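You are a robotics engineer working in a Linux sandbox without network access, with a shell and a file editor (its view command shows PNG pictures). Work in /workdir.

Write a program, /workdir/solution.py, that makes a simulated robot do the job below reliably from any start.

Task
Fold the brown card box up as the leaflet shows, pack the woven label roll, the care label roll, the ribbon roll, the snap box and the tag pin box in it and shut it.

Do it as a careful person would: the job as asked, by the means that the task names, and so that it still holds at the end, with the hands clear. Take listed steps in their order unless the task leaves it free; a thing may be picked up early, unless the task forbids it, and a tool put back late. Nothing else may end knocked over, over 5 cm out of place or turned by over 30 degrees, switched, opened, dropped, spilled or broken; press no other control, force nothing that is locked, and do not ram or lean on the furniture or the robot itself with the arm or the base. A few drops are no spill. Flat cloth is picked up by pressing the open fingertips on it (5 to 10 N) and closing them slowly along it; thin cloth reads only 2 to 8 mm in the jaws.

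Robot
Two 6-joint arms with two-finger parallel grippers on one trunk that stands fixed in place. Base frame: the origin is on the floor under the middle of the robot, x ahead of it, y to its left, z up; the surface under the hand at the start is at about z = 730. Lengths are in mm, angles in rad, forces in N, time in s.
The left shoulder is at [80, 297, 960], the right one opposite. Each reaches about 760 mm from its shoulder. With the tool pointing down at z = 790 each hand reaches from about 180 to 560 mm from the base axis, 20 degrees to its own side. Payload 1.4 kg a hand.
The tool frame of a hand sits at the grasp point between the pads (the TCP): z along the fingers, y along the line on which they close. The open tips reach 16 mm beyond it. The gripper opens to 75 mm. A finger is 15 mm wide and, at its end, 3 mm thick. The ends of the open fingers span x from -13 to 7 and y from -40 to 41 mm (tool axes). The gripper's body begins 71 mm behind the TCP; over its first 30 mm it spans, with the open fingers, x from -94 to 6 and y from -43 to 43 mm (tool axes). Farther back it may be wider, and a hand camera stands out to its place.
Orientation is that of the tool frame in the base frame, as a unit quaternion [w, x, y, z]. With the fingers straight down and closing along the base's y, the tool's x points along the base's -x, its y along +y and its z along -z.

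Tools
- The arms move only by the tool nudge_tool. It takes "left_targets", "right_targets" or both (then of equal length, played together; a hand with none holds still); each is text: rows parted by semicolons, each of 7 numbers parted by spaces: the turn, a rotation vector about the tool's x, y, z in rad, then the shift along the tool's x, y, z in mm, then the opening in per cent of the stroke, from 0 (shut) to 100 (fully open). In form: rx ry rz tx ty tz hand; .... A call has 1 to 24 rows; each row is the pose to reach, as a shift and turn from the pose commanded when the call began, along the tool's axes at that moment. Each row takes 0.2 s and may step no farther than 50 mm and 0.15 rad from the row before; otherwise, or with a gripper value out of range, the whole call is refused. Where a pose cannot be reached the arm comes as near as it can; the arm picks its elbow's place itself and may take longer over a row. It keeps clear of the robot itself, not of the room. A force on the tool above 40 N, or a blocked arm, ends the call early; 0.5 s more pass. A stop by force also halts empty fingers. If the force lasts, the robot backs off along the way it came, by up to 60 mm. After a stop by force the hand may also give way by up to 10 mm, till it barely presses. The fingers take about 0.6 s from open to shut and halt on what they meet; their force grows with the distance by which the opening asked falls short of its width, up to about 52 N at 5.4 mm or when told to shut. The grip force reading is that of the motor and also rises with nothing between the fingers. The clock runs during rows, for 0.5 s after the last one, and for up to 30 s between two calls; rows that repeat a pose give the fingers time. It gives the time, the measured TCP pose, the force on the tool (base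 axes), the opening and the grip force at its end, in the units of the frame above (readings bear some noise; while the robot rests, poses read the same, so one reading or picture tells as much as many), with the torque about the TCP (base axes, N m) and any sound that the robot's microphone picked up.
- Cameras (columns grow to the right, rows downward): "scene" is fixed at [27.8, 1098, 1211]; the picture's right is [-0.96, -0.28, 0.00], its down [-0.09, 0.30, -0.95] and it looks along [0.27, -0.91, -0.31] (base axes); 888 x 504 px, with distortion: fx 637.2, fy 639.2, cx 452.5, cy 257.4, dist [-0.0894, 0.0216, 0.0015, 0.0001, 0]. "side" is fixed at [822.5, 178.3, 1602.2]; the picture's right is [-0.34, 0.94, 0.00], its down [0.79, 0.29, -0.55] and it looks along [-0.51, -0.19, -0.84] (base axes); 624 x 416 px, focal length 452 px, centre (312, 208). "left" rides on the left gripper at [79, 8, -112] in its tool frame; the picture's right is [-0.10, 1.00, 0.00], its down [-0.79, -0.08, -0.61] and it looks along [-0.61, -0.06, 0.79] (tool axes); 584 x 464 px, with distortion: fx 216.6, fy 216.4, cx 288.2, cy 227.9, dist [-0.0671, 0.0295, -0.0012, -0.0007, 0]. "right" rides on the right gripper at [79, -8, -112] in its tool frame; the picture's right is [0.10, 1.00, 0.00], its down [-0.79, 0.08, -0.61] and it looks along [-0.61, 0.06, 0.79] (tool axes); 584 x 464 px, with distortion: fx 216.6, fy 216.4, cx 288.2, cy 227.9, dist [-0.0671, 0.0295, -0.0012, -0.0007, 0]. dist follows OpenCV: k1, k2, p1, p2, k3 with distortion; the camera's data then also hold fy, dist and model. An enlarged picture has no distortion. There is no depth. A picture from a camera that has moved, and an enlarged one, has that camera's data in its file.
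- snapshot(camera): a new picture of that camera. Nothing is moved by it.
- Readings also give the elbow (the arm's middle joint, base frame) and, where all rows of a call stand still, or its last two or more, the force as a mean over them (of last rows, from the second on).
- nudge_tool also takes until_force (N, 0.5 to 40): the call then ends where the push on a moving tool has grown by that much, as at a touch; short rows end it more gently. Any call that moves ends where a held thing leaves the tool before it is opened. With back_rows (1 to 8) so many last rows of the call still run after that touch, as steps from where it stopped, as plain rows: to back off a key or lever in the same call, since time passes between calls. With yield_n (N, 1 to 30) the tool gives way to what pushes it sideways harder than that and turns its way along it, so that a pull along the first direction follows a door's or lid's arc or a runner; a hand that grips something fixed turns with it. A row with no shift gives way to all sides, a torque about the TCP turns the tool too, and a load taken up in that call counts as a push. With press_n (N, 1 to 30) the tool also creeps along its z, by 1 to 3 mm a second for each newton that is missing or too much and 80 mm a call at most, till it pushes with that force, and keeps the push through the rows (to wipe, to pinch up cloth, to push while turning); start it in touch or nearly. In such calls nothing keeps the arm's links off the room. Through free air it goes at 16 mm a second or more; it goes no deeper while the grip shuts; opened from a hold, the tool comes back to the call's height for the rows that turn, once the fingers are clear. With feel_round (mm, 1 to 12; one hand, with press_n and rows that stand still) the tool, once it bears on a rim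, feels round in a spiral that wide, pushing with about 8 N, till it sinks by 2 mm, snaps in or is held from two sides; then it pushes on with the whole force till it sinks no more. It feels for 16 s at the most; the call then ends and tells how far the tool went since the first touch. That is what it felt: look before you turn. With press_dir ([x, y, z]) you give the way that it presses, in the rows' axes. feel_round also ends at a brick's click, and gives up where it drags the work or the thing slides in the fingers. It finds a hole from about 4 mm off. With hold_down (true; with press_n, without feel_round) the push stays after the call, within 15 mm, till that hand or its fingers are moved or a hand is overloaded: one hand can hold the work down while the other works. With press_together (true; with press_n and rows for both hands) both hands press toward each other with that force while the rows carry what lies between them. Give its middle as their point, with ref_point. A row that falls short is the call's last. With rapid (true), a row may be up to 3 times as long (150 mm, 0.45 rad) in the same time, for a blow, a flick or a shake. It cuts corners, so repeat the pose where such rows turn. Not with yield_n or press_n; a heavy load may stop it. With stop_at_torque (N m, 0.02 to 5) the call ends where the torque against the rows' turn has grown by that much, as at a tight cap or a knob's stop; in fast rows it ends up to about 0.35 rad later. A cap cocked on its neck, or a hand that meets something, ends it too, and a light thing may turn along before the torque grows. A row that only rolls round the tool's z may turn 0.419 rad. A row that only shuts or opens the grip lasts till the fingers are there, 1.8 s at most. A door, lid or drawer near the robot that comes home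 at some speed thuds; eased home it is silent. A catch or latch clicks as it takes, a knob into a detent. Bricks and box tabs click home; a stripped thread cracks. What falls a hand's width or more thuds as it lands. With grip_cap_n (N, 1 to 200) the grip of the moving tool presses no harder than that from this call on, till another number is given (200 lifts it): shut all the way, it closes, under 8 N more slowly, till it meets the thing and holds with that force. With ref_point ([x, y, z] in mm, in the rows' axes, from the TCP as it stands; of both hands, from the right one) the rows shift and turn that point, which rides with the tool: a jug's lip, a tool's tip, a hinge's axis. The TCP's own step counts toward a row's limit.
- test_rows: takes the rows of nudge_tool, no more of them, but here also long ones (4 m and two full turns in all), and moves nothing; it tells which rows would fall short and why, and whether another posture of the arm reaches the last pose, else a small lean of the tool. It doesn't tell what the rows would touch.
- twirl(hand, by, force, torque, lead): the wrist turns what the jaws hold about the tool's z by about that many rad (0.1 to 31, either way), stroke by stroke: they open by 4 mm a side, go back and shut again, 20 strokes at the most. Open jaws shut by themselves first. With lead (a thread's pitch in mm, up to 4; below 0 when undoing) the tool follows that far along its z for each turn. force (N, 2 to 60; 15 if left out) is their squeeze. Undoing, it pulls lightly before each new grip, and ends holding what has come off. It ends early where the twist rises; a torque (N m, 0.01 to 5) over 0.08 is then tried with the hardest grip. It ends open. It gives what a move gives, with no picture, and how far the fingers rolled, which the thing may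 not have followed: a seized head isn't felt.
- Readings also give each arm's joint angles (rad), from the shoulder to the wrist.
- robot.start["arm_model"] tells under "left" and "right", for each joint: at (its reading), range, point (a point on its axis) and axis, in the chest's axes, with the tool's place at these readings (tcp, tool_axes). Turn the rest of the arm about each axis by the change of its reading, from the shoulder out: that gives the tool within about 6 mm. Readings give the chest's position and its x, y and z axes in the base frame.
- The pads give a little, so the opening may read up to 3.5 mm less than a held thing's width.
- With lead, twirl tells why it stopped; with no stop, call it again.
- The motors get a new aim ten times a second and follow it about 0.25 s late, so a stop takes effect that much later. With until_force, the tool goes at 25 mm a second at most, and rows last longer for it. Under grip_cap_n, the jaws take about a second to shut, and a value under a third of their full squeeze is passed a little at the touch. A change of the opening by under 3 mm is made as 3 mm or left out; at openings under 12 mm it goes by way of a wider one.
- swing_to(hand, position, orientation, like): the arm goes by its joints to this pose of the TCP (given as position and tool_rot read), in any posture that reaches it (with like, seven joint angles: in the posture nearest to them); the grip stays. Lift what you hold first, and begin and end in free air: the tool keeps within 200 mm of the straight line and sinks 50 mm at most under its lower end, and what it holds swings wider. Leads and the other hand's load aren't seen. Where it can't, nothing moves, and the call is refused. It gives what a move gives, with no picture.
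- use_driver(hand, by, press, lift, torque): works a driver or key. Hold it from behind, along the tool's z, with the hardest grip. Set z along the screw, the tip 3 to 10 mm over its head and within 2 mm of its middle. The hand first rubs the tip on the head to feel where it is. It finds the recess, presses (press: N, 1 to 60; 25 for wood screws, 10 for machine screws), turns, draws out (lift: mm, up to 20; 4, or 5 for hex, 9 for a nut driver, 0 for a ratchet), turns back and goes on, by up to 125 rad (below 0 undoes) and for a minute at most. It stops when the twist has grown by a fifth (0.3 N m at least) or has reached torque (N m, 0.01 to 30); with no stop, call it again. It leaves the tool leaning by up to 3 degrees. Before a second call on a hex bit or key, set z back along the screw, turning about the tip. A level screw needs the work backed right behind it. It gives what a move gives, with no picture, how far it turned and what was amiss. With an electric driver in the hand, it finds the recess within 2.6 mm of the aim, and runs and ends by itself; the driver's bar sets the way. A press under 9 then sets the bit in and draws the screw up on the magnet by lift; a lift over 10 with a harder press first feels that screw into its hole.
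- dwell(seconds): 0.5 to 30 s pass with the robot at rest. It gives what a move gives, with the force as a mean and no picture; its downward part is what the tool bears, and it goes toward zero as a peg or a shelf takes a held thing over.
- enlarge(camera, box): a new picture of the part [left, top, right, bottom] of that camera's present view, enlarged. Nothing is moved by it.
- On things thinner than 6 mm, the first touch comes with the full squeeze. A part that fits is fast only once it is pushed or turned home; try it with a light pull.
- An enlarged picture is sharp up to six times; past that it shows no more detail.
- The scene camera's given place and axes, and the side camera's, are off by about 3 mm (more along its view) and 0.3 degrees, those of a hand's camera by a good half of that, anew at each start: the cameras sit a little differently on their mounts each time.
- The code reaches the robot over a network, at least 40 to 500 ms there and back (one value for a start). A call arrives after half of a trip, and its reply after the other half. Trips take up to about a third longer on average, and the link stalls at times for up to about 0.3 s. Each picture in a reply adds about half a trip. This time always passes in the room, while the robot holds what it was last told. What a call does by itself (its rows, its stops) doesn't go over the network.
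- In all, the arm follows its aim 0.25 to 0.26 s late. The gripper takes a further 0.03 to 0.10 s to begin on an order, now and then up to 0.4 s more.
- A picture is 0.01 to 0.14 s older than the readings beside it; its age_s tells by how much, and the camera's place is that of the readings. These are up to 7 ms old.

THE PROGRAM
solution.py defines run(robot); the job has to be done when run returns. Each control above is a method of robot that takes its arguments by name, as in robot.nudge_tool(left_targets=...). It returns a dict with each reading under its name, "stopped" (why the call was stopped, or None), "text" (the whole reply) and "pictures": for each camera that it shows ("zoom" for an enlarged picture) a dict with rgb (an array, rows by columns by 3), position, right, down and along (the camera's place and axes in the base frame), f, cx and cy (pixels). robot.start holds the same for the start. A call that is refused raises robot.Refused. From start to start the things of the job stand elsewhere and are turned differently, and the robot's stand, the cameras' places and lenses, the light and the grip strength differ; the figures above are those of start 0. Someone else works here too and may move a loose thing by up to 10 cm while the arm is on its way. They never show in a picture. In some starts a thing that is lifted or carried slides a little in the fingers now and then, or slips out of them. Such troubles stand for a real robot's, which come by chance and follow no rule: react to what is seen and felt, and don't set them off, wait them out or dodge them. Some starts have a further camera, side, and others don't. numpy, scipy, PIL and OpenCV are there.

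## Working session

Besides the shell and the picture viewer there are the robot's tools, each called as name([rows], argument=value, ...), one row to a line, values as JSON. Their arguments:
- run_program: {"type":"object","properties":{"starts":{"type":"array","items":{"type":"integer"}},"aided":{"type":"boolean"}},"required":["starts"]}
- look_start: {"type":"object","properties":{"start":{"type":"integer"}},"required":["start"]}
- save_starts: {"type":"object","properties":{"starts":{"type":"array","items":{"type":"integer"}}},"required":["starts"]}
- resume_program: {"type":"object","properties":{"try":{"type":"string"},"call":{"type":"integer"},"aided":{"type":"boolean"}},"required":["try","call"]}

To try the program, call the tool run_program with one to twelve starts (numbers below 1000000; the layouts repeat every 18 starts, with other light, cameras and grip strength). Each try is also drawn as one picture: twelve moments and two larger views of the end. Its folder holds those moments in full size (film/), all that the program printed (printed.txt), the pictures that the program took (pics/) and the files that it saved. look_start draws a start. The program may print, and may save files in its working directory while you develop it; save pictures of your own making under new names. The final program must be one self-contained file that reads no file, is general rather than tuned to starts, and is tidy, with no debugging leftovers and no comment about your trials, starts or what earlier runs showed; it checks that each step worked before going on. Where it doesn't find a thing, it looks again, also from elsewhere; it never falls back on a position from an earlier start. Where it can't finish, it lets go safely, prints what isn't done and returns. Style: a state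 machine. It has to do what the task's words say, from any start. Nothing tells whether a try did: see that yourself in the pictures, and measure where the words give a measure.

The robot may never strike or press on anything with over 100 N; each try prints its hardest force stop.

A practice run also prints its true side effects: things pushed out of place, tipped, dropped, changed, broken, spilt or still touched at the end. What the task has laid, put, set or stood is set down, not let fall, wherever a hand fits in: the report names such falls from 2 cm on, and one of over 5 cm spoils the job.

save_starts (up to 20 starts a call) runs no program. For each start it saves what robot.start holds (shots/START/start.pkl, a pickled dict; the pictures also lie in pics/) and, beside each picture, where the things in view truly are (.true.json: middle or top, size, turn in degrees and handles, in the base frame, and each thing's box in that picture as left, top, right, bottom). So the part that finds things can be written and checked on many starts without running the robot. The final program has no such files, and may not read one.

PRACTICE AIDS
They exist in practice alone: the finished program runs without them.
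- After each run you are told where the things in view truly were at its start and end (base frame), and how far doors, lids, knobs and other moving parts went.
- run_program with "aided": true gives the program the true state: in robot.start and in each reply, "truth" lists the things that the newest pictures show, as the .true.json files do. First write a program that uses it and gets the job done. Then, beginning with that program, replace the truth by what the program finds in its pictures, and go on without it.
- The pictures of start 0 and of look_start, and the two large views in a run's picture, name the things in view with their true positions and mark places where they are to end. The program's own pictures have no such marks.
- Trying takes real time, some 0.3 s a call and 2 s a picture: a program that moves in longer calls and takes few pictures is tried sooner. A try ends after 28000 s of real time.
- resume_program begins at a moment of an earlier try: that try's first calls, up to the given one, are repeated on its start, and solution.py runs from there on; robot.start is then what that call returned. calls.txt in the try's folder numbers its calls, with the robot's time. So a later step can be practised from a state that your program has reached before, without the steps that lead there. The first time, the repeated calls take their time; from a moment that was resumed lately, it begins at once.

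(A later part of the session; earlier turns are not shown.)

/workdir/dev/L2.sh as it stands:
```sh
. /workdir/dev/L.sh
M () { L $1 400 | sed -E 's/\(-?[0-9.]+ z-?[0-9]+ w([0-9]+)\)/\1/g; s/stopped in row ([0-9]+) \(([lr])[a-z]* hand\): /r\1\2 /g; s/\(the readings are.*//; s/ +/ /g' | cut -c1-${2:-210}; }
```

```bash
cd /workdir; cat src/4_rig.py; sed -n 268,284p runs/152_start113/calls.txt | cut -c1-400; ls runs/152_start113 | head -40
```

```text
"§ Moving the soft arms"
class Step(namedtuple('Step','pose width force point',defaults=(None,None,None))):
    """A tool pose with the jaws' opening, and the force that the hand is to put on a point."""
    def wrench(self):
        if self.force is None: return np.zeros(6)
        point=tip_of(self.pose) if self.point is None else self.point
        return np.r_[self.force,np.cross((point-self.pose[:3,3])/1000,self.force)]
    def adding(self,force): return self._replace(force=force+(0 if self.force is None else self.force))
    def slack(self): return self._replace(force=None)
    def up(self,height): return Step(raised(self.pose,height),self.width)
    def back(self,distance): return Step(backed(self.pose,distance),self.width)
Row=namedtuple('Row','q wrench width')
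"# An arm whose command is much farther ahead of it than this counts as blocked."
MOST_LEAD=132
def rows_text(origin,poses,widths):
    rows=[]
    for T,width in zip(poses,widths):
        D=inverse(origin)@T;percent=np.clip(100*width/OPEN,0,100)
        rows.append(' '.join(f'{v:.5f}' for v in(*to_rotvec(D[:3,:3]),*D[:3,3],percent)))
    return '; '.join(rows)
def split_long_rows(last,targets):
    """Cut each hand's (pose, width) targets into rows that are short enough, keeping the hands in step."""
    rows={hand:[] for hand in targets};last=dict(last)
    for together in zip(*targets.values()):
        spans=np.array([apart(last[hand],T) for hand,(T,_) in zip(targets,together)])
        n=int((spans/[49,0.147]).max())+1
        for hand,(T,width) in zip(targets,together):
            rows[hand]+=[(between(last[hand],T,(i+1)/n),width) for i in range(n)];last[hand]=T
    return rows
class Rig:
    """Both arms. It keeps account of what was commanded, as all motion is relative to that."""
    def __init__(self,robot):
        self.robot=robot;self.reply=robot.start;self.belief=Belief(robot.start)
        self.commanded={hand:read_pose(self.reply,hand) for hand in HANDS}
        self.wanted={hand:Row(self.joints(hand),np.zeros(6),OPEN) for hand in HANDS}
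        self.heading={hand:np.zeros(6) for hand in HANDS}
        self.adrift=set();self.clicks=0
    def call(self,name,**arguments):
        try: reply=getattr(self.robot,name)(**arguments)
        except self.robot.Refused as refusal: raise Trouble(f'{name} was refused: {refusal}') from refusal
        if 'left_position' in reply: self.reply=reply
        self.clicks+=sum(line.count('click') for line in re.findall('heard:.*',reply['text']))
        return reply
    def snapshot(self,camera):
        return self.belief.picture(camera,self.call('snapshot',camera=camera)['pictures'][camera])
    def joints(self,hand):
        fine=solve_arm(hand,read_pose(self.reply,hand));coarse=np.delete(self.reply[hand+'_joint angles'],2)
        return fine if fine is not None and np.abs(fine-coarse).max()<0.004 else coarse
    def opening(self,hand): return self.reply[hand+'_gripper_width']
    def pose(self,hand): return self.belief.true_pose(hand,self.joints(hand))
    def aim(self,hand): return self.belief.true_pose(hand,self.wanted[hand].q)
    def reached(self,hand,step):
        """Where the step's point of contact has really got to."""
        return apply(self.pose(hand)@inverse(step.pose),tip_of(step.pose) if step.point is None else step.point)
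    def command_for(self,hand,row):
        """The pose to command so that the soft arm bears the row's load at the row's angles."""
        torques=load_torques(hand,row.q,row.wrench);give=torques/STIFFNESS
        friction=(FRICTION+LOAD_FRICTION*np.abs(torques-weight_torques(hand,row.q)))*self.heading[hand]+BIAS
        lead=apart(forward(hand,row.q+friction+give),forward(hand,row.q))[0]
        q=row.q+friction+give/max(1,lead/MOST_LEAD,np.abs(give).max()/0.45)
        return forward(hand,np.clip(q,JOINT_LOW+0.002,JOINT_HIGH-0.002))
    def rest_here(self,hands):
        """Give up the motion of hands whose call has ended early."""
        for hand in hands:
            self.adrift.add(hand);self.heading[hand]=np.zeros(6)
            self.wanted[hand]=Row(self.joints(hand),np.zeros(6),self.wanted[hand].width)
    def send(self,targets,carrying=False,**options):
        """Play (pose, width) targets. Card that slips from the jaws is no trouble; a carried item is.

        After a stop both hands are commanded to where they are. A row that falls short is a call's last.
        """
        rows=split_long_rows(self.commanded,targets)
        while left:=len(next(iter(rows.values()))):
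            n=-(-left//-(-left//24))
            texts={hand+'_targets':rows_text(self.commanded[hand],*zip(*rows[hand][:n])) for hand in rows}
            reply=self.call('nudge_tool',**texts,**options)
            if reply['stopped']:
                before=self.commanded;self.commanded={hand:read_pose(reply,hand) for hand in HANDS}
                if carrying or 'left the tool' not in reply['text']: self.rest_here(HANDS);raise Trouble(f"stopped: {reply['stopped']}")
                n=int(re.search(r'in row (\d+)',reply['text'])[1])-1;self.adrift=set(HANDS)
                rest={hand:rows.get(hand,[(before[hand],self.wanted[hand].width)]*left)[n:] for hand in HANDS}
                rows=split_long_rows(self.commanded,rest);continue
            short=re.search(r'as far as the arm can: row (\d+)',reply['text']);n=int(short[1]) if short else n
            self.commanded.update({hand:rows[hand][n-1][0] for hand in rows})
            if short: self.rest_here(rows);raise Trouble('a pose was out of reach')
            rows={hand:rows[hand][n:] for hand in rows}
    def realign(self):
        """Give hands whose commanded pose is in doubt an absolute one. They must be in free air."""
        for hand in sorted(self.adrift):
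            q=self.wanted[hand].q;T=forward(hand,q);turn=np.roll(Rotation.from_matrix(T[:3,:3]).as_quat(),1)
            self.adrift.discard(hand)
            self.call('swing_to',hand=hand,position=T[:3,3].tolist(),orientation=turn.tolist(),like=np.insert(q,2,0).tolist())
            self.commanded[hand]=T;self.heading[hand]=np.zeros(6)
    def play(self,paths,hold=0,**options):
        """Play each hand's rows together, and keep the last for hold more rows."""
        n=max(len(path) for path in paths.values())+hold;targets={hand:[] for hand in paths}
        for hand,path in paths.items():
            for row in path+path[-1:]*(n-len(path)):
                self.heading[hand]=np.clip(self.heading[hand]+(row.q-self.wanted[hand].q)/0.003,-1,1)
                self.wanted[hand]=row
                targets[hand].append((self.command_for(hand,row),row.width))
        self.send(targets,**options)
    def line(self,hand,steps,speed=80,turn=0.6):
        """Rows that go straight from step to step."""
        rows=[];start=self.aim(hand);_,load,width=self.wanted[hand]
        for step in steps:
            width=width if step.width is None else step.width;change=step.wrench()-load;distance,angle=apart(start,step.pose)
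            n=int(max(5*distance/speed,5*angle/turn,np.linalg.norm(change)/7)-1e-4)+1
            for t in np.arange(1,n+1)/n:
                q=self.belief.motor_angles(hand,between(start,step.pose,t))
                if joint_margin(q)<0: raise Trouble(f'the {hand} hand cannot reach {step.pose[:3,3].round()}')
                rows.append(Row(q,load+t*change,width))
            start,load=step.pose,load+change
        return rows
    def move(self,hand,steps,speed=80,turn=0.6,hold=0,**options):
        self.play({hand:self.line(hand,steps,speed,turn)},hold,**options)
    def move_both(self,steps,speed=80,hold=0,**options):
        self.play({hand:self.line(hand,steps[hand],speed) for hand in steps},hold,**options)
    def stay(self,hand,rows,**options): self.play({hand:[self.wanted[hand]]*rows},**options)
268 563.4 s nudge_tool
269 563.8 s snapshot
270 564.5 s snapshot
271 571.3 s nudge_tool
272 572.5 s nudge_tool
273 573.0 s snapshot
274 575.4 s nudge_tool
275 580.1 s nudge_tool
276 582.6 s nudge_tool
277 586.6 s nudge_tool
278 587.7 s nudge_tool
279 588.1 s snapshot
280 588.8 s snapshot
281 596.9 s nudge_tool
282 598.0 s nudge_tool
283 598.4 s snapshot
284 602.0 s nudge_tool
calls.txt
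film
film.png
i0033.pkl
i0037.pkl
i0040.pkl
i0042.pkl
i0056.pkl
i0058.pkl
i0072.pkl
i0074.pkl
i0088.pkl
i0090.pkl
l0105.pkl
l0117.pkl
l0132.pkl
l0150.pkl
l0160.pkl
l0175.pkl
l0192.pkl
l0207.pkl
l0222.pkl
l0238.pkl
l0248.pkl
l0263.pkl
l0273.pkl
l0283.pkl
l0295.pkl
l0307.pkl
l0319.pkl
l0331.pkl
l0343.pkl
l0355.pkl
l0368.pkl
l0378.pkl
l0387.pkl
l0406.pkl
m0114.pkl
m0146.pkl
m0157.pkl
```

```bash
cd /workdir; sed -n 193,250p src/6_folding.py; ls runs/152_start113/s0* runs/152_start120/s0*| tr '\n' ' '; cat build.py | head -80
```

```text
    def at(choice,angle,force=0,gap=0):
        R,tip,normal=contact(choice,angle,crease)[:3];lift=np.interp(angle,[45,100,115,150],[0,1,1,0])*UP
        tip=tip-gap*normal+14*lift
        return Step(frame(R,tip-16*R[:,2]),0,force*(normal+0.8*lift),tip)
    def key_steps(choice):
        start=at(choice,first,gap=9).slack();return[start,at(choice,70).slack(),at(choice,115).slack(),at(choice,final,2.5),start.up(60)]
    obstacles=cell.obstacles(skip=[name]);workers=[]
    for hand in HANDS:
        choices=[]
        for out,side,roll,follow in product((-0.15,0,0.2,0.4,0.6,0.8),(-0.4,-0.2,0,0.2,0.4),0.45*np.arange(-4,5),(0,0.4,0.8)):
            choice=(leaning(hand,apply(crease,[25,0,25]),out,side,roll)[:3,:3],follow)
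            tipping=max(contact(choice,angle,upright)[3] for angle in(10,30,50))
            lever=tipping<0.8 and min(contact(choice,angle,crease)[4] for angle in(80,110,final))
            if lever>20: choices.append((*choice,4*abs(out)+6*abs(side)+35*tipping+0.3*(reach-lever)))
        workers+=cell.options(choices,key_steps,lambda choice:choice[2],obstacles,[hand])
    spots=[(-40*sx,-35*sy),(0,-35*sy),(-40*sx,0)]
    if sy<0 or belief.angle('front')<5: spots+=[(x*sx,150 if sy<0 else -95) for x in(0,-50)]
    worker,helper,_=cell.team(sorted(workers,key=lambda option:-option.value),cell.holders(spots,cell.obstacles()))
    hand,choice=worker.hand,worker.choice
    hold_down=cell.approach(hand,at(choice,first,gap=9),pressing(helper.choice[0]));crease=belief.crease(name)
    cell.descend(hand,[at(choice,first,gap=9)],hold_down)
    stages=[[at(choice,angle,2) for angle in angles] for angles in(np.linspace(first,100,14),np.linspace(110,final,4))]
    cell.follow(hand,stages,tolerance=7,most=5,tries=2,speed=50);cell.stay(hand,2)
    cell.move(hand,[at(choice,115,1),at(choice,85),at(choice,55),at(choice,55).up(60)]);cell.let_go(OTHER[hand])
    belief.expect(name,sprung_back(final+5),6);belief.loosen(PANELS[name].parent,4)
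def set_panel(cell,name,to,leave):
    """Take a standing panel by its faces, tilt it to one angle and leave it at another."""
    belief=cell.belief;crease=belief.crease(name);first=np.clip(belief.angle(name),75,100);depth=LEAVES[name].depth-19
    def clear_of(step): return step.back(60) if name in WINGS else step.up(58)
    def key_steps(grip):
        start=astride(crease,grip,first,depth,34);return[start,astride(crease,grip,to,depth,3),clear_of(start)]
    choices=grips(LEAVES[name].stations,(-0.5,-0.25,0,0.25,0.5));obstacles=cell.obstacles(skip=[name])
    plan=cell.best(cell.options(choices,key_steps,lambda grip:30*grip.lean**2+abs(grip.station)/10,obstacles))
    hand,grip=plan.hand,plan.choice
    cell.travel({hand:key_steps(grip)[-1],OTHER[hand]:None})
    if name in SIDES: cell.look(hand);crease=belief.crease(name)
    def at(angle,width,down=0): return astride(crease,grip,angle,depth,width).adding(-down*(name in SIDES)*UP)
    cell.move(hand,[at(first,34)],hold=1)
    cell.move(hand,[at(first,0)]*4+[at(to,0,2)]*3,150,grip_cap_n=20)
    cell.move(hand,[at(leave,0,1)]*2+[at(leave,30)]*3+[clear_of(at(leave,30))],100)
    belief.expect(name,leave-2,3);belief.loosen('box',[6,6,0.03])
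def plan_front(cell,key_steps,rows,counter):
    crease=cell.belief.crease('front');obstacles=cell.obstacles(skip=FRONT_WALL)
    workers=cell.options(grips((-15,0,15)),key_steps,lambda grip:abs(grip.station)/5+120*abs(grip.lean),obstacles)
    worker,helper,_=cell.team(workers,cell.holders(product((-35,0,35),rows),obstacles,counter*crease[:3,0]))
    return worker.hand,worker.choice,pressing(helper.choice[0])
def lift_front(cell,fully):
    """Push on the edge of the flat front wall: a little way to break its creases, or fully upright."""
    belief=cell.belief;crease=belief.crease('front');span,lift,shove=95.5,4.1,10.5
    def at(grip,x,z,force=None): return finger(crease,grip,x,z,force,60,-0.12,outer=True)
    def chord(grip,angle,push):
        c,s=cos_sin(angle);return at(grip,(span-1)*c,(span-1)*s-HALF_CARD,(-push,(lift*min(1,angle/17)-push*s)/c))
    def arc(grip,angle):
        c,s=cos_sin(angle);return at(grip,(span-1)*c+2*s,0.9*(span-1)*s-4,(-lift*(1.7-0.6*s),0.3*lift*c))
    def key_steps(grip): return[at(grip,span,0,(-7,0)),arc(grip,90) if fully else chord(grip,25,shove),at(grip,span+8,60)]
    hand,grip,hold_down=plan_front(cell,key_steps,(30,45),4)
    hold_down=cell.approach(hand,at(grip,span+9,0),hold_down);crease=belief.crease('front')
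    cell.descend(hand,[at(grip,span+9,8)],hold_down);crease=raised(crease,cell.touch_down(hand,at(grip,span+9,-HALF_CARD)))
runs/152_start113/s0000.pkl runs/152_start113/s0037.pkl runs/152_start113/s0053.pkl runs/152_start113/s0069.pkl runs/152_start113/s0085.pkl runs/152_start113/s0101.pkl runs/152_start113/s0129.pkl runs/152_start113/s0146.pkl runs/152_start113/s0172.pkl runs/152_start113/s0189.pkl runs/152_start113/s0204.pkl runs/152_start113/s0219.pkl runs/152_start113/s0234.pkl runs/152_start113/s0260.pkl runs/152_start113/s0270.pkl runs/152_start113/s0280.pkl runs/152_start113/s0292.pkl runs/152_start113/s0304.pkl runs/152_start113/s0316.pkl runs/152_start113/s0328.pkl runs/152_start113/s0340.pkl runs/152_start113/s0352.pkl runs/152_start113/s0364.pkl runs/152_start113/s0403.pkl runs/152_start120/s0000.pkl runs/152_start120/s0037.pkl runs/152_start120/s0063.pkl runs/152_start120/s0080.pkl runs/152_start120/s0106.pkl runs/152_start120/s0132.pkl runs/152_start120/s0149.pkl runs/152_start120/s0162.pkl runs/152_start120/s0177.pkl runs/152_start120/s0192.pkl runs/152_start120/s0207.pkl runs/152_start120/s0222.pkl runs/152_start120/s0236.pkl runs/152_start120/s0251.pkl runs/152_start120/s0266.pkl runs/152_start120/s0294.pkl runs/152_start120/s0304.pkl runs/152_start120/s0314.pkl runs/152_start120/s0326.pkl runs/152_start120/s0338.pkl runs/152_start120/s0350.pkl runs/152_start120/s0362.pkl runs/152_start120/s0374.pkl runs/152_start120/s0386.pkl runs/152_start120/s0398.pkl runs/152_start120/s0437.pkl runs/152_start120/s0487.pkl runs/152_start120/s0515.pkl runs/152_start120/s0533.pkl runs/152_start120/s0561.pkl runs/152_start120/s0585.pkl runs/152_start120/s0600.pkl runs/152_start120/s0616.pkl runs/152_start120/s0641.pkl runs/152_start120/s0654.pkl runs/152_start120/s0677.pkl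 runs/152_start120/s0693.pkl runs/152_start120/s0708.pkl runs/152_start120/s0713.pkl runs/152_start120/s0718.pkl runs/152_start120/s0739.pkl runs/152_start120/s0781.pkl runs/152_start120/s0791.pkl runs/152_start120/s0814.pkl runs/152_start120/s0830.pkl runs/152_start120/s0852.pkl runs/152_start120/s0875.pkl runs/152_start120/s0900.pkl runs/152_start120/s0906.pkl runs/152_start120/s0915.pkl runs/152_start120/s0925.pkl runs/152_start120/s0939.pkl runs/152_start120/s0979.pkl """python3 build.py [dev key=value ...]: join src/*.py into solution.py (tidy; with dev, hooks are appended)."""
import ast,glob,re,sys,io,tokenize,textwrap
W=110
class Fix(ast._Unparser):
    def visit_BinOp(s,n):
        if isinstance(n.op,ast.Pow) and isinstance(n.right,ast.Constant):
            with s.require_parens(ast._Precedence.POWER,n):
                s.set_precedence(ast._Precedence.POWER.next(),n.left);s.traverse(n.left);s.write('**');s.traverse(n.right)
        else: super().visit_BinOp(n)
    def visit_Return(s,n):
        s.fill('return')
        if n.value:
            s.write(' ')
            if isinstance(n.value,ast.Tuple) and len(n.value.elts)>1: s.items_view(s.traverse,n.value.elts)
            else: s.traverse(n.value)
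    def visit_Assign(s,n):
        if isinstance(n.value,ast.Tuple) and isinstance(n.targets[0],ast.Tuple):
            s.fill();s.items_view(s.traverse,n.targets[0].elts);s.write(' = ');s.items_view(s.traverse,n.value.elts)
        else: super().visit_Assign(n)
    def visit_Call(s,n):
        if len(n.args)==1 and not n.keywords and isinstance(n.args[0],ast.GeneratorExp):
            s.set_precedence(ast._Precedence.ATOM,n.func);s.traverse(n.func);s.traverse(n.args[0])
        else: super().visit_Call(n)
def toks(t):
    d=0;out=[]
    try:
        for k in tokenize.generate_tokens(io.StringIO(t).readline):
            if k.type==tokenize.OP and k.string in ')]}': d-=1
            out.append((k,d))
            if k.type==tokenize.OP and k.string in '([{': d+=1
    except tokenize.TokenError: pass
    return out
def pieces(t):
    T=toks(t);top=[k for k,d in T if d==0]
    if any(k.string=='for' for k in top):
        f=[k.start[1] for k in top if k.string=='for'][0];c=[k.start[1] for k in top if k.string in('for','if') and k.start[1]>=f];kind='for'
    elif any(k.string==',' and k.type==tokenize.OP for k in top): c=[k.end[1] for k in top if k.string==',' and k.type==tokenize.OP];kind=','
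    else:
        kind='op';c=[]
        for ops in(('if','else'),('or',),('and',),('+','-'),('&','|'),('*','@','/')):
            c=[k.start[1] for k in top if k.string in ops and t[k.start[1]-1:k.start[1]]==' ' and t[k.end[1]:k.end[1]+1]==' ']
            if c: break
    return [t[a:b].strip() for a,b in zip([0]+c,c+[len(t)]) if t[a:b].strip()],kind
def inner(t,ind):
    if len(ind+t)<=W: return [ind+t]
    P,kind=pieces(t)
    if len(P)==1: return wrapline(t,ind,True)
    if kind==',' and max(map(len,P))<24: 
        out=[ind+P[0]]
        for p in P[1:]:
            if len(out[-1])+1+len(p)<=W: out[-1]+=' '+p
            else: out.append(ind+p)
        return out
    if kind==',' and not P[-1].endswith(',') and not P[-1].startswith('*'): P[-1]+=','
    return [l for p in P for l in([ind+p] if len(ind+p)<=W else inner(p,ind) if len(pieces(p.rstrip(','))[0])>1 and kind!=',' else wrapline(p,ind,True))]
def wrapline(t,ind,nested=False):
    if len(ind+t)<=W: return [ind+t]
    T=toks(t);pairs=[];a=None
    for k,d in T:
        if d==0 and k.type==tokenize.OP and k.string in '([{': a=k.end[1]
        if d==0 and k.type==tokenize.OP and k.string in ')]}': pairs.append((a,k.start[1]))
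    good=[p for p in pairs if len(ind)+p[0]<=W and len(ind)+len(t)-p[1]<=W and p[1]-p[0]>len(t)*.45]
    m=None if nested else re.match(r'(return |(?:el)?if |while |[\w.,\[\] ]+? [-+*&|]?= )(.*?)(:?)$',t)
    if not good and m: return [ind+m[1]+'(']+inner(m[2],ind+'    ')+[ind+')'+m[3]]
    good=good or [p for p in pairs if p[1]>p[0]]
    if not good: return [ind+t]
    a,b=max(good,key=lambda p:p[1]-p[0]);return [ind+t[:a]]+inner(t[a:b],ind+'    ')+[ind+t[b:]]
def tidy(src):
    out=[];doc=False;prev=''
    for line in Fix().visit(ast.parse(src)).split('\n'):
        t=line.strip();ind=line[:len(line)-len(line.lstrip())];q=t.count('"""')
        if doc or q: out.append(line);doc^=q==1;prev=t if not doc else prev;continue
        if not t: continue
        m=re.match(r'''['"]([§#]) (.*)['"]$''',t);head=t.startswith(('def ','class ','@'))
        top=[l for l in out if l and not l.startswith((' ',')',']','}','#'))]
        last=out[-1] if out else ''
        if m and m[1]=='§': out+=['','','# '+'-'*(W-2),'# '+m[2],'# '+'-'*(W-2)];continue
        if last.startswith('# -'): out+=['','']if head else ['']
        elif last.strip().startswith(('@','#')): pass
        elif not ind and(head or top and top[-1].startswith(('def ','class '))): out+=['','']
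```

```bash
cd /workdir; sed -n 80,140p build.py; ls dev; cat dev/hooks.py 2>/dev/null | head -150
```

```text
        elif not ind and(head or top and top[-1].startswith(('def ','class '))): out+=['','']
        elif head and not last.endswith(':'): out.append('')
        elif head and last.strip().startswith('class'): pass
        elif ind and closed(out,ind): out.append('')
        elif not ind and(m or t.startswith('import ') and(last.endswith('"""') or t=='import cv2') or last.startswith('from scipy') and not t.startswith('from')): out.append('')
        out+=[ind+'# '+l for l in textwrap.wrap(m[2],W-2-len(ind))] if m else wrapline(t,ind)
    return '\n'.join(out)+'\n'
def closed(out,ind):
    """a nested def has just ended"""
    if len(out[-1])-len(out[-1].lstrip())<=len(ind) and not out[-1].strip().startswith((')',']','}')): return False
    for l in out[::-1]:
        if l.strip() and len(l)-len(l.lstrip())<=len(ind) and not l.strip().startswith((')',']','}')): return l.startswith(ind+'def ')
def source(): return ''.join(open(f).read() for f in sorted(glob.glob('/workdir/src/*.py')))
if __name__=='__main__':
    src=source();t=tidy(src)
    strip=lambda s:re.sub(r"Expr\(value=Constant\(value=['\"][§#] .*?['\"]\)\), ",'',ast.dump(ast.parse(s)))
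    assert strip(src)==strip(t),'format changed the code'
    open('/workdir/dev/prog.py','w').write(t)
    if 'dev' in sys.argv: t+='\nOPT=%r\n'%dict(a.split('=',1) for a in sys.argv[2:])+open('/workdir/dev/tail.py').read()
    if len(sys.argv)>1: open('/workdir/solution.py','w').write(t)
    print(t.count('\n'),'lines; long:',[i+1 for i,l in enumerate(tidy(src).split('\n')) if len(l)>W])
6_old_ctx12.py
F.sh
L.sh
L2.sh
T.sh
__pycache__
caps_fit.py
core.py
cw.py
dry.py
dryall.sh
edge.py
edge2.py
edge3.py
edge4.py
far.py
first.py
fp.py
fric_fit.py
h10.py
hooks.py
itest.py
kin.py
layouts.py
lock.pkl
log.sh
mload.py
mtest.py
off.py
ops.py
ops2.py
others.py
plan.py
prog.py
scan.py
selfcoll_fit.py
sub.py
t1.py
t2.py
t3.py
t4.py
t5.py
t_flap.py
t_items.py
tail.py
top.py
v.py
vis.py
w2.py
w3.py
wtest.py
x.py
x_adrift.py
x_b.py
x_blk.py
x_block.py
x_direct.py
x_draw.py
x_left.py
x_lid.py
x_lock.py
x_lock2.py
x_prise.py
x_st.py
x_stop.py
x_text.py
x_text2.py
x_zoom.py
xp.py
# logging hooks shared by the dry run and by dev builds (exec'd in the program's namespace)
import time as _time
np.set_printoptions(precision=1,suppress=True,linewidth=200)
def short(v):
    if isinstance(v,(float,np.floating)): return '%.3g'%v
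    if isinstance(v,np.ndarray): return '['+' '.join('%.0f'%x for x in v[:3,3])+' z %.1f %.1f]'%tuple(v[:2,2]) if v.shape==(4,4) else 'R' if v.shape==(3,3) else str(v)
    if isinstance(v,(tuple,list)): return '('+','.join(map(short,v[:5]))+')'
    return str(v)
LINE=[]
def note(*a): LINE.append(' '.join(map(short,a)))
def flush():
    if LINE: print(' '.join(LINE));LINE.clear()
def logged(name):
    f=globals()[name]
    def g(cell,*a,**k):
        flush();note('>',name,*[x for x in a if not isinstance(x,list)][:2]);r=f(cell,*a,**k)
        if isinstance(r,(bool,np.bool_,list)): note('=',r)
        return r
    globals()[name]=g
for _n in'slide_box tow_box prise bend fold_ear set_panel lift_front roll_front seat_front lift_back pick_up set_down search draw_nearer'.split(): logged(_n)
def around(owner,name,after=None,before=None,static=False):
    f=globals()[name] if owner is None else getattr(owner,name)
    def g(*a,**k):
        if before: before(*a)
        r=f(*a,**k)
        if after: after(r,*a)
        return r
    if owner is None: globals()[name]=g
    else: setattr(owner,name,staticmethod(g) if static else g)
SLACKS=[]
def _opt(o): SLACKS.append(o.slack);note(o.hand[0].upper(),'s%.0f'%o.slack,o.choice)
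around(Cell,'best',lambda r,*a:_opt(r),static=True)
around(Cell,'team',lambda r,*a:(_opt(r[0]),_opt(r[1]),SLACKS.append(r[2]-20),note('gap%.0f'%r[2])),static=True)
around(None,'plan_hold',lambda r,*a:(flush(),note('hold',a[1],'spot' if len(a)>2 else 'slot',r[0] and r[0][1:],'s%.0f'%r[1])))
around(None,'carry_way',lambda r,c,h,*a:note('way n%d zmax%.0f s%.0f'%(len(r),max(s.pose[2,3] for s in r)-753,c.rate(h.hand,r,c.obstacles())[0]),'to',a[1]))
around(Lid,'take_up',before=lambda s,sh:(flush(),note('> lid',sh)))
around(Cell,'withdraw',before=lambda s:(flush(),note('> withdraw')))
```

```bash
cd /workdir; cat dev/tail.py; cat dev/T.sh; . dev/T.sh; M runs/152_start120 230 | sed -n 1,26p
```

```text
exec(open('/workdir/dev/hooks.py').read())
import pickle,functools,traceback
TRUE={'front wall':'front','wall top':'top','inner wall':'inner','back wall':'back','right lid wing':'right wing','left lid wing':'left wing','lid flap':'flap'}
AB=lambda n:''.join(w[0] for w in n.split()) if ' ' in n else n
OFFS=[];TRUTH={};COUNT=[0];SHARES=[]
class Stop(BaseException): pass
_call=Rig.call
def call(s,name,**a):
    COUNT[0]+=1;r=_call(s,name,**a)
    if 'blocked' in str(r.get('stopped')):
        h='left' if 'left' in r['stopped'] else 'right';note('BLOCK',(100*(solve_arm(h,s.command_for(h,s.wanted[h]))-s.joints(h))).round(),(100*(s.wanted[h].q-s.joints(h))).round())
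    if name=='nudge_tool':
        for h in HANDS:
            if h+'_targets' in a and np.abs(s.wanted[h].wrench).max()>8:
                v=np.array(a[h+'_targets'].split(';')[-1].split(),float);T=s.commanded[h]@twist_frame(v);q=solve_arm(h,T)
                if q is not None: OFFS.append(np.r_[COUNT[0],'blocked' in str(r.get('stopped')) and h in r['stopped'],q-s.joints(h),apart(T,read_pose(r,h)),r[h+'_contact_force'],s.wanted[h].wrench[:3]])
    if r.get('stopped'): note('STOP@%d'%COUNT[0],str(r['stopped'])[:40])
    if 'heard' in r['text']: note('@%d'%COUNT[0],*re.findall('heard:.*',r['text']))
    if 'short by' in r['text']: note('SHORT@%d'%COUNT[0],max(map(float,re.findall(r'short by ([\d.]+) mm',r['text'])),default=0))
    if name=='snapshot':
        for t in r.get('truth') or[]:
            n=t['name']
            if n=='brown card box': TRUTH['box']=(COUNT[0],np.r_[t['centre'][:2],np.radians(t['yaw'])])
            elif 'now' in t and n.startswith('brown'): TRUTH[TRUE.get(n[15:],n[15:])]=(COUNT[0],t['now'])
            elif n in ITEMS: TRUTH[n]=(COUNT[0],np.r_[t['centre'],t['yaw'],t['tilt']])
    return r
Rig.call=call
def fresh(): return{k:v for k,(n,v) in TRUTH.items() if n>=COUNT[0]-1}
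_picture=Belief.picture
def picture(s,camera,shot):
    p=_picture(s,camera,shot);p.shot=shot;return p
Belief.picture=picture
around(Belief,'align',lambda r,b,p:note(p.camera[0]+'%.2f'%SHARES[-1]))
around(Belief,'fit',lambda r,*a:SHARES.append(r))
def boxerr(b):
    t=fresh().get('box')
    return None if t is None else np.r_[b.part('box')[:2]-t[:2],np.degrees(wrap(b.part('box')[2]-t[2]))]
def dump(kind,s,pictures,**k):
    b=s.belief;shots=[(p.camera,{**p.shot,'rgb':cv2.imencode('.png',np.ascontiguousarray(p.shot['rgb']))[1]}) for p in pictures]
    return dict(kind=kind,mean=b.mean.copy(),cov=b.cov.copy(),mount=b.mount,shots=shots,truth=fresh(),places=s.places(),**k)
_settle=Cell.settle_on;INSIDE=[0]
def settle_on(s,pictures,*a,**k):
    if INSIDE[0]: return _settle(s,pictures,*a,**k)
    d=dump('look',s,pictures);SHARES.clear();r=_settle(s,pictures,*a,**k);e=boxerr(s.belief)
    if r<0.7 or len(SHARES)>1 or e is not None and np.abs(e).max()>6: note('LOOK@%d'%COUNT[0],r,tuple(SHARES),e);pickle.dump(d,open('l%04d.pkl'%COUNT[0],'wb'))
    return r
Cell.settle_on=settle_on
_measure=Cell.measure;SHOWN={}
def measure(s,pictures,creases,least):
    b=s.belief;d=dump('measure',s,pictures,creases=creases,least=least);pickle.dump(d,open('m%04d.pkl'%COUNT[0],'wb'));t=fresh();SHARES.clear()
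    if 'truth' in OPT:
        for k in CREASES:
            if k in t: b.expect(k,t[k],1.5)
    INSIDE[0]=1
    try: r=_measure(s,pictures,creases,least)
    finally: INSIDE[0]=0
    flush();e=boxerr(b);A=b.angles()
    note('  @%d'%COUNT[0],'' if r else 'FAIL','%.2f'%SHARES[-1],'%.0f,%.0f,%.0f'%(*b.part('box')[:2],np.degrees(b.part('box')[2])),'' if e is None or np.abs(e).max()<5 else e)
    for k in CREASES:
        if k in creases or k in t and abs(t[k]-A[k])>5 or abs(t.get(k,A[k])-SHOWN.get(k,0))>4: note(AB(k)+'=%.0f'%A[k]+('/%.0f'%t[k] if k in t else ''));SHOWN[k]=t.get(k,A[k])
    return r
Cell.measure=measure
_spot=spot_items
def spot_items(cell,p,names,middle,half):
    r=_spot(cell,p,names,middle,half);t=fresh();bad=False
    for n in names:
        if n in r and n in t:
            e=r[n][1][:2,3]-t[n][:2];dy=0 if ITEMS[n].is_round else np.degrees(wrap(2*(yaw_of(r[n][1])-np.radians(t[n][3]))))/2
            if np.abs(e).max()>8 or abs(dy)>7: note('ITEM@%d'%COUNT[0],AB(n),r[n][0],e,dy)
        elif n not in r and half[0]<200: note('MISS@%d'%COUNT[0],AB(n))
    pickle.dump(dump('items',cell,[p],names=names,middle=middle,half=half),open('i%04d.pkl'%COUNT[0],'wb'))
    return r
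Cell.note=(lambda f:lambda s,n,p:(f(s,n,p),n in s.packed and np.abs(s.packed[n][:2,3]-SHOWN.get(n,999)).max()>3 and(note(AB(n),s.packed[n][:2,3].round()),SHOWN.update({n:s.packed[n][:2,3]}))))(Cell.note)
KEYS='commanded heading adrift near_edge far_bound right_bound left_bound items packed variety'.split()
def save(j,name):
    c=j.cell;d={k:getattr(c,k) for k in KEYS};r={k:v for k,v in c.reply.items() if k.startswith(HANDS) or k=='t'}
    d.update(clicks=c.clicks,wanted={h:tuple(w) for h,w in c.wanted.items()},hold=c.hold and tuple(c.hold),reply=r,mean=c.belief.mean,cov=c.belief.cov,mount=c.belief.mount,tries=dict(j.tries),prised=j.prised,in_doubt=j.in_doubt,stage=j.stage,state=name,count=COUNT[0])
    pickle.dump(d,open('s%04d.pkl'%COUNT[0],'wb'))
def state(name):
    f=getattr(Job,name)
    @functools.wraps(f)
    def g(j):
        flush();save(j,name);note('[%d]'%COUNT[0])
        if name==OPT.get('until') or COUNT[0]>int(OPT.get('calls',1500)): raise Stop
        try: return f(j)
        finally: flush()
    setattr(Job,name,g)
for _n in'survey clear sides ears front cover back pack shut check'.split(): state(_n)
if 'extra' in OPT: exec(open('/workdir/dev/'+OPT['extra']).read())
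def run(robot):
    d=pickle.load(open(OPT['resume'],'rb')) if 'resume' in OPT else None
    if d:
        class Proxy:
            start=pickle.load(open('/workdir/shots/0/start.pkl','rb'))
            def __getattr__(s,k): return getattr(robot,k)
        j=Job(Proxy());c=j.cell;b=c.belief
        for k in KEYS+['reply']: setattr(c,k,d[k])
        c.wanted={h:Row(*w) for h,w in d['wanted'].items()};c.hold=d['hold'] and Hold(*d['hold']);b.mean,b.cov,b.mount=d['mean'],d['cov'],d['mount']
        j.tries=Counter(d['tries']);j.prised=d['prised'];j.in_doubt=d['in_doubt'];j.stage=d.get('stage');c.clicks=d.get('clicks',0);j.state=getattr(j,d['state']);COUNT[0]=d['count'];SHOWN.update(b.angles())
    else: j=Job(robot)
    try: j.run();flush();print('DONE',COUNT[0],j.cell.reply.get('t'))
    except GiveUp as e: flush();j.abandon(e)
    except Stop: flush();print('stopped at',COUNT[0])
    except Exception: flush();print(''.join(traceback.format_exc().splitlines(True)[-10:]))
    np.save('offs.npy',np.array(OFFS));print(' '*2500)
_prise=prise;_pl=Rig.play;INP=[0]
def prise(cell,name):
    INP[0]=1
    try: return _prise(cell,name)
    finally: INP[0]=0
def play_(s,paths,*a,**k):
    _pl(s,paths,*a,**k)
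    if INP[0]:
        for h in paths:
            if s.wanted[h].wrench[2]<-5: note('(%.1f z%.0f w%.0f)'%(np.degrees(s.pose(h)[2,1]-s.aim(h)[2,1])*np.sign(s.aim(h)[:3,1]@(s.aim(h)[:3,3]-s.belief.box()@[0,0,0,1]@np.eye(4)[:,:3])),tip_of(s.pose(h))[2]-tip_of(s.aim(h))[2],s.opening(h)))
Rig.play=play_
if 'trace' in OPT:
    WATCH=OPT['trace'].split(',');_play=Rig.play
    def play(s,paths,*a,**k):
        n=int(OPT.get('split',999));m=max(map(len,paths.values()))
        if m>n and any(s.aim(h)[2,3]<TABLE+60 and s.belief.true_pose(h,paths[h][-1].q)[2,3]<TABLE+60 for h in paths):
            play(s,{h:p[:n] for h,p in paths.items()},**k);return play(s,{h:p[n:] or p[-1:] for h,p in paths.items()},*a,**k)
        _play(s,paths,*a,**k);low=[h for h in paths if s.pose(h)[2,3]<TABLE+int(OPT.get('low',85))]
        if not low or COUNT[0]<int(OPT.get('from',0)): return
        flush();Bi=inverse(s.belief.box());n=COUNT[0];s.call('snapshot',camera=OPT.get('cam',low[0]));t=fresh()
        f=lambda v:','.join('%.0f'%x for x in v)
        print('   %d'%n,*['%s=%.0f'%(w,v) for w in WATCH for k,v in t.items() if AB(k)==w],*['| %s %s want %s w%.0f g%.0f F%s m%s'%(h[0],f(apply(Bi,tip_of(s.pose(h)))),f(apply(Bi,tip_of(s.aim(h)))),s.opening(h),s.reply[h+'_grip_force'],f(Bi[:3,:3]@s.wanted[h].wrench[:3]),f(Bi[:3,:3]@s.reply[h+'_contact_force'])) for h in low[:int(OPT.get('hands',1))]])
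    Rig.play=play

if 'run_x' in globals(): run=run_x
around(None,'find_table_edge',lambda r,*a:note('edge',r))
GAPS=[];around(Cell,'routes',lambda r,*a:GAPS.append(max(x.gap for x in r)))
def gapnote(r,*a):
    if min(GAPS,default=9)<3: note('GAP@%d'%COUNT[0],round(min(GAPS)))
    GAPS.clear()
around(Cell,"travel",gapnote)
. /workdir/dev/L2.sh
# counts of operations and the trouble lines
T () { echo "== $1: $(M $1 300 | grep -oE '> (prise|bend|fold_ear|set_panel|lift_front False|roll_front|seat_front|slide_box|tow_box|lift_back|press_lid|pick_up|search|withdraw|[A-Za-z_.]*(shut|raise_back))' | sort | uniq -c | awk '{printf "%s%s ",$3,$1}')$(grep -E '^(DONE|Not|stopped at)' $1/printed.txt | cut -c1-90)"; M $1 600 | grep -B1 -E "^(survey|clear|sides|ears|front|cover|back|pack|shut|check): " | grep -v '^--' | sed -E 's/ITEM@[^I]*//g; s/STOP@[0-9]+ r[0-9]+[lr] the held t? ?//g' | cut -c1-${2:-150}; }
 [0] s0.81 l0.96 r1.01 l0.99 r0.99 l0.95 l0.99 l0.91 r1.00 r0.99 r0.99 edge 276 edge 288 edge 276 edge 290
> search ITEM@33 sb 1.46 [2 10] 6.5 ITEM@33 tpb 1.56 [-2 12] -0.5 ITEM@33 clr 1.48 [-1 9] 0 ITEM@37 wlr 1.43 [-1 12] 0 ITEM@37 clr 1.24 [-2 11] 0 = ()
[37]> slide_box L s25 ((0,-140),left,0,0,9) R s25 ((0,200),right,0.25,0,9) gap129 455,27,-173 
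> prise right side R s25 (0,0,1,0) 74 74 62 62 61 74 60 60 59 = True
[63]> bend right side 170 R s25 (25,-0.15,1,0.2) L s19 gap34 455,21,-169 rs=50/50 rfe=1/0 rbe=2/1
[80]> slide_box L s25 ((0,-140),left,0,0.25,9) R s25 ((0,200),right,0.25,0,9) gap214 457,26,-174 
> bend right side 170 R s25 (25,-0.3,1,0.12) L s25 gap41 457,25,-174 rs=84/83 rfe=-13/-13 rbe=-14/-13
[106]> slide_box L s25 ((0,-140),left,0,0,9) R s25 ((0,200),right,0,0,9) gap160 375,49,-173 
> prise left side L s25 (48,0,1,0) LOOK@120 0.96 (0.96) 75 75 66 66 64 75 69 65 64 = True
[132]> bend left side 170 L s15 (25,0,1,0.12) R s15 gap36 370,59,-170 ls=82/82 lfe=-8/-8 lbe=-8/-8
[149]> bend left side 170 L s20 (25,0,1,0.12) R s25 gap33 LOOK@152 1.02 (1.02) 370,59,-169 ls=87/87 lfe=-14/-14 lbe=-14/-14
[162]> fold_ear left back ear 161 R s25 (R,0.4,20.4) L s25 gap55 370,56,-170 ls=74/73 lfe=-14/-14 lbe=80/81
[177]> fold_ear left back ear 161 R s25 (R,0.8,12.3) L s25 gap37 369,58,-170 ls=75/75 lfe=-13/-14 lbe=84/84
[192]> fold_ear left back ear 161 R s25 (R,0.8,12.3) L s25 gap37 369,58,-170 ls=74/74 lfe=-14/-14 lbe=88/86
[207]> fold_ear right back ear 161 R s24 (R,0,23.5) L s25 gap56 LOOK@210 0.695 (0.695,0.693,0.695) 370,59,-169 rs=76 rfe=-14 rbe=88/89
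[222]> fold_ear left front ear 158 L s25 (R,0.4,11.5) R s25 gap50 STOP@227 r3l the force 
ears: stopped: r3l the force on the tool passed its limit at 40 N 
> withdraw 370,57,-170 ls=74/74 lfe=-13/-13 lbe=85/86
[236]> fold_ear left back ear 161 R s25 (R,0.4,13) L s25 gap45 369,58,-169 ls=73/73 lfe=-13/-13 lbe=92/92
[251]> fold_ear left front ear 158 L s25 (R,0.4,11.5) R s25 gap50 369,56,-170 ls=72/72 lfe=91/92 lbe=91/92
[266]> slide_box L s25 ((0,-140),left,0,0,9) R s25 ((0,200),right,0,0,9) gap160 401,41,-179 
> fold_ear right front ear 158 L s17 (R,0.4,13.6) R s25 gap66 401,41,-179 rs=73 rfe=88/89 rbe=89/88
[294]> set_panel right side 95 L s25 (0,-0.25,1,0) LOOK@297 0.868 (0.868) 400,41,-179 rs=85
[304]> set_panel left side 95 L s4 (25,0.5,-1,0) 360,21,-170 [-2.5 5 2 ] ls=29/28
[314]> bend left side 97 L s25 (25,-0.15,1,0.12) R s25 gap44 LOOK@317 0.993 (0.993) 357,21,-170 ls=45/45
[326]> bend left side 97 L s25 (25,-0.15,1,0.12) R s25 gap35 LOOK@329 1.01 (1.01) [-6.9 2.2 1 ] 356,22,-169 ls=45/45
```

```bash
cd /workdir; cp -r src v/src20a; . dev/T.sh; for r in runs/152_*; do M $r 200 | grep -B1 "> set_panel .* side" | grep -E "set_panel|fold_ear" | sed -E 's/LOOK@[0-9]+ [0-9.]+ \([^)]*\)//; s/\[[-0-9. ]+\] //g' | cut -c1-130 | sed "s/^/${r##*start} /"; done
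```

```text
112 > fold_ear right front ear 158 L s18 (R,0,25.1) R s25 gap65 388,42,183 rs=83 rfe=90/92 rbe=94/93
112 [226]> set_panel right side 95 R s25 (0,0,-1,0) 392,39,183 rs=90
112 [236]> set_panel left side 95 L s6 (25,0.5,-1,0) 398,35,182 ls=86/86
113 > fold_ear right front ear 158 L s25 (R,0.4,19.9) R s25 gap38  392,43,182 rs=83 rfe=91/92 rbe=96/95
113 [260]> set_panel right side 95 L s25 (0,0,1,0)  391,44,182 rs=90
113 [270]> set_panel left side 95 L s9 (25,0.5,-1,0)  339,20,192 ls=30/28
114 > fold_ear right front ear 158 L s25 (R,0.4,21.6) R s25 gap32  389,43,184 rs=76 rfe=90/88 rbe=92/93
114 [319]> set_panel right side 95 L s25 (0,-0.25,1,0)  392,45,184 rs=85
114 [329]> set_panel left side 95 L s12 (25,0.5,-1,0)  396,40,183 ls=85/84
115 > fold_ear right front ear 158 L s18 (R,0,25.2) R s25 gap72 388,44,-176 rs=84 rfe=97/89 rbe=90/90
115 [304]> set_panel right side 95 L s25 (0,0,1,0) 389,47,-176 rs=92 rfe=97/89
115 [314]> set_panel left side 95 L s21 (25,0.5,-1,0) 396,44,-176 ls=88 rfe=97
116 > fold_ear right front ear 158 L s25 (R,0.4,21.1) R s25 gap33 385,47,185 rs=75 rfe=88/88 rbe=94/94
116 [281]> set_panel right side 95 L s24 (0,0,1,0) 387,47,186 rs=84
116 [291]> set_panel left side 95 L s24 (0,0.5,-1,0) 394,42,186 ls=89
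117 > fold_ear right front ear 158 L s7 (R,0.8,17.8) R s25 gap38  391,45,183 rs=82 rfe=90/91 rbe=92/92
117 [214]> set_panel right side 95 L s25 (0,-0.25,1,0)  392,46,183 rs=91
117 [224]> set_panel left side 95 L s13 (25,0.5,-1,0)  398,42,183 ls=87/86
118 > fold_ear right front ear 158 L s18 (R,0.4,24.3) R s25 gap43  386,44,183 rs=74 rfe=91/92 rbe=95/95
118 [280]> set_panel right side 95 L s25 (0,-0.25,1,0)  384,44,183 rs=84
118 [290]> set_panel left side 95 L s19 (25,0.5,-1,0)  388,38,182 ls=87/88
119 > fold_ear left front ear 158 R s16 (R,0,25.2) L s25 gap61 387,-42,-4 ls=80 lfe=87/87 lbe=90/89
119 [226]> set_panel right side 95 R s12 (-25,-0.5,1,0) 393,-38,-3 rs=87/87
119 [236]> set_panel left side 95 L s24 (0,0,1,0) 395,-36,-3 ls=90
120 > fold_ear right front ear 158 L s17 (R,0.4,13.6) R s25 gap66 401,41,-179 rs=73 rfe=88/89 rbe=89/88
120 [294]> set_panel right side 95 L s25 (0,-0.25,1,0)  400,41,-179 rs=85
120 [304]> set_panel left side 95 L s4 (25,0.5,-1,0) 360,21,-170 ls=29/28
121 > fold_ear right front ear 158 L s16 (R,0.4,17.7) R s25 gap69  388,42,-177 rs=72 rfe=91/92 rbe=92/92
121 [288]> set_panel right side 95 L s25 (0,-0.25,1,0)  390,42,-177 rs=84
121 [298]> set_panel left side 95 L s10 (25,0.5,-1,0)  STOP@302 r5l the force 
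121 [310]> set_panel left side 95 L s19 (25,0.5,-1,0)  382,22,-176 ls=84/84
122 > fold_ear right front ear 158 L s25 (R,0.4,21.6) R s25 gap38 387,43,183 rs=77 rfe=88/90 rbe=91/91
122 [238]> set_panel right side 95 R s25 (0,0,-1,0) 385,40,183 rs=85
122 [248]> set_panel left side 95 L s17 (25,0.5,-1,0) 387,37,183 ls=84/84
123 > fold_ear right front ear 158 L s8 (R,0.8,15.9) R s25 gap37  388,45,183 rs=77 rfe=91/92 rbe=90/89
123 [357]> set_panel right side 95 L s25 (0,-0.25,1,0) 387,43,183 rs=91
123 [367]> set_panel left side 95 L s11 (25,0.5,-1,0) 388,38,183 ls=84/84
```

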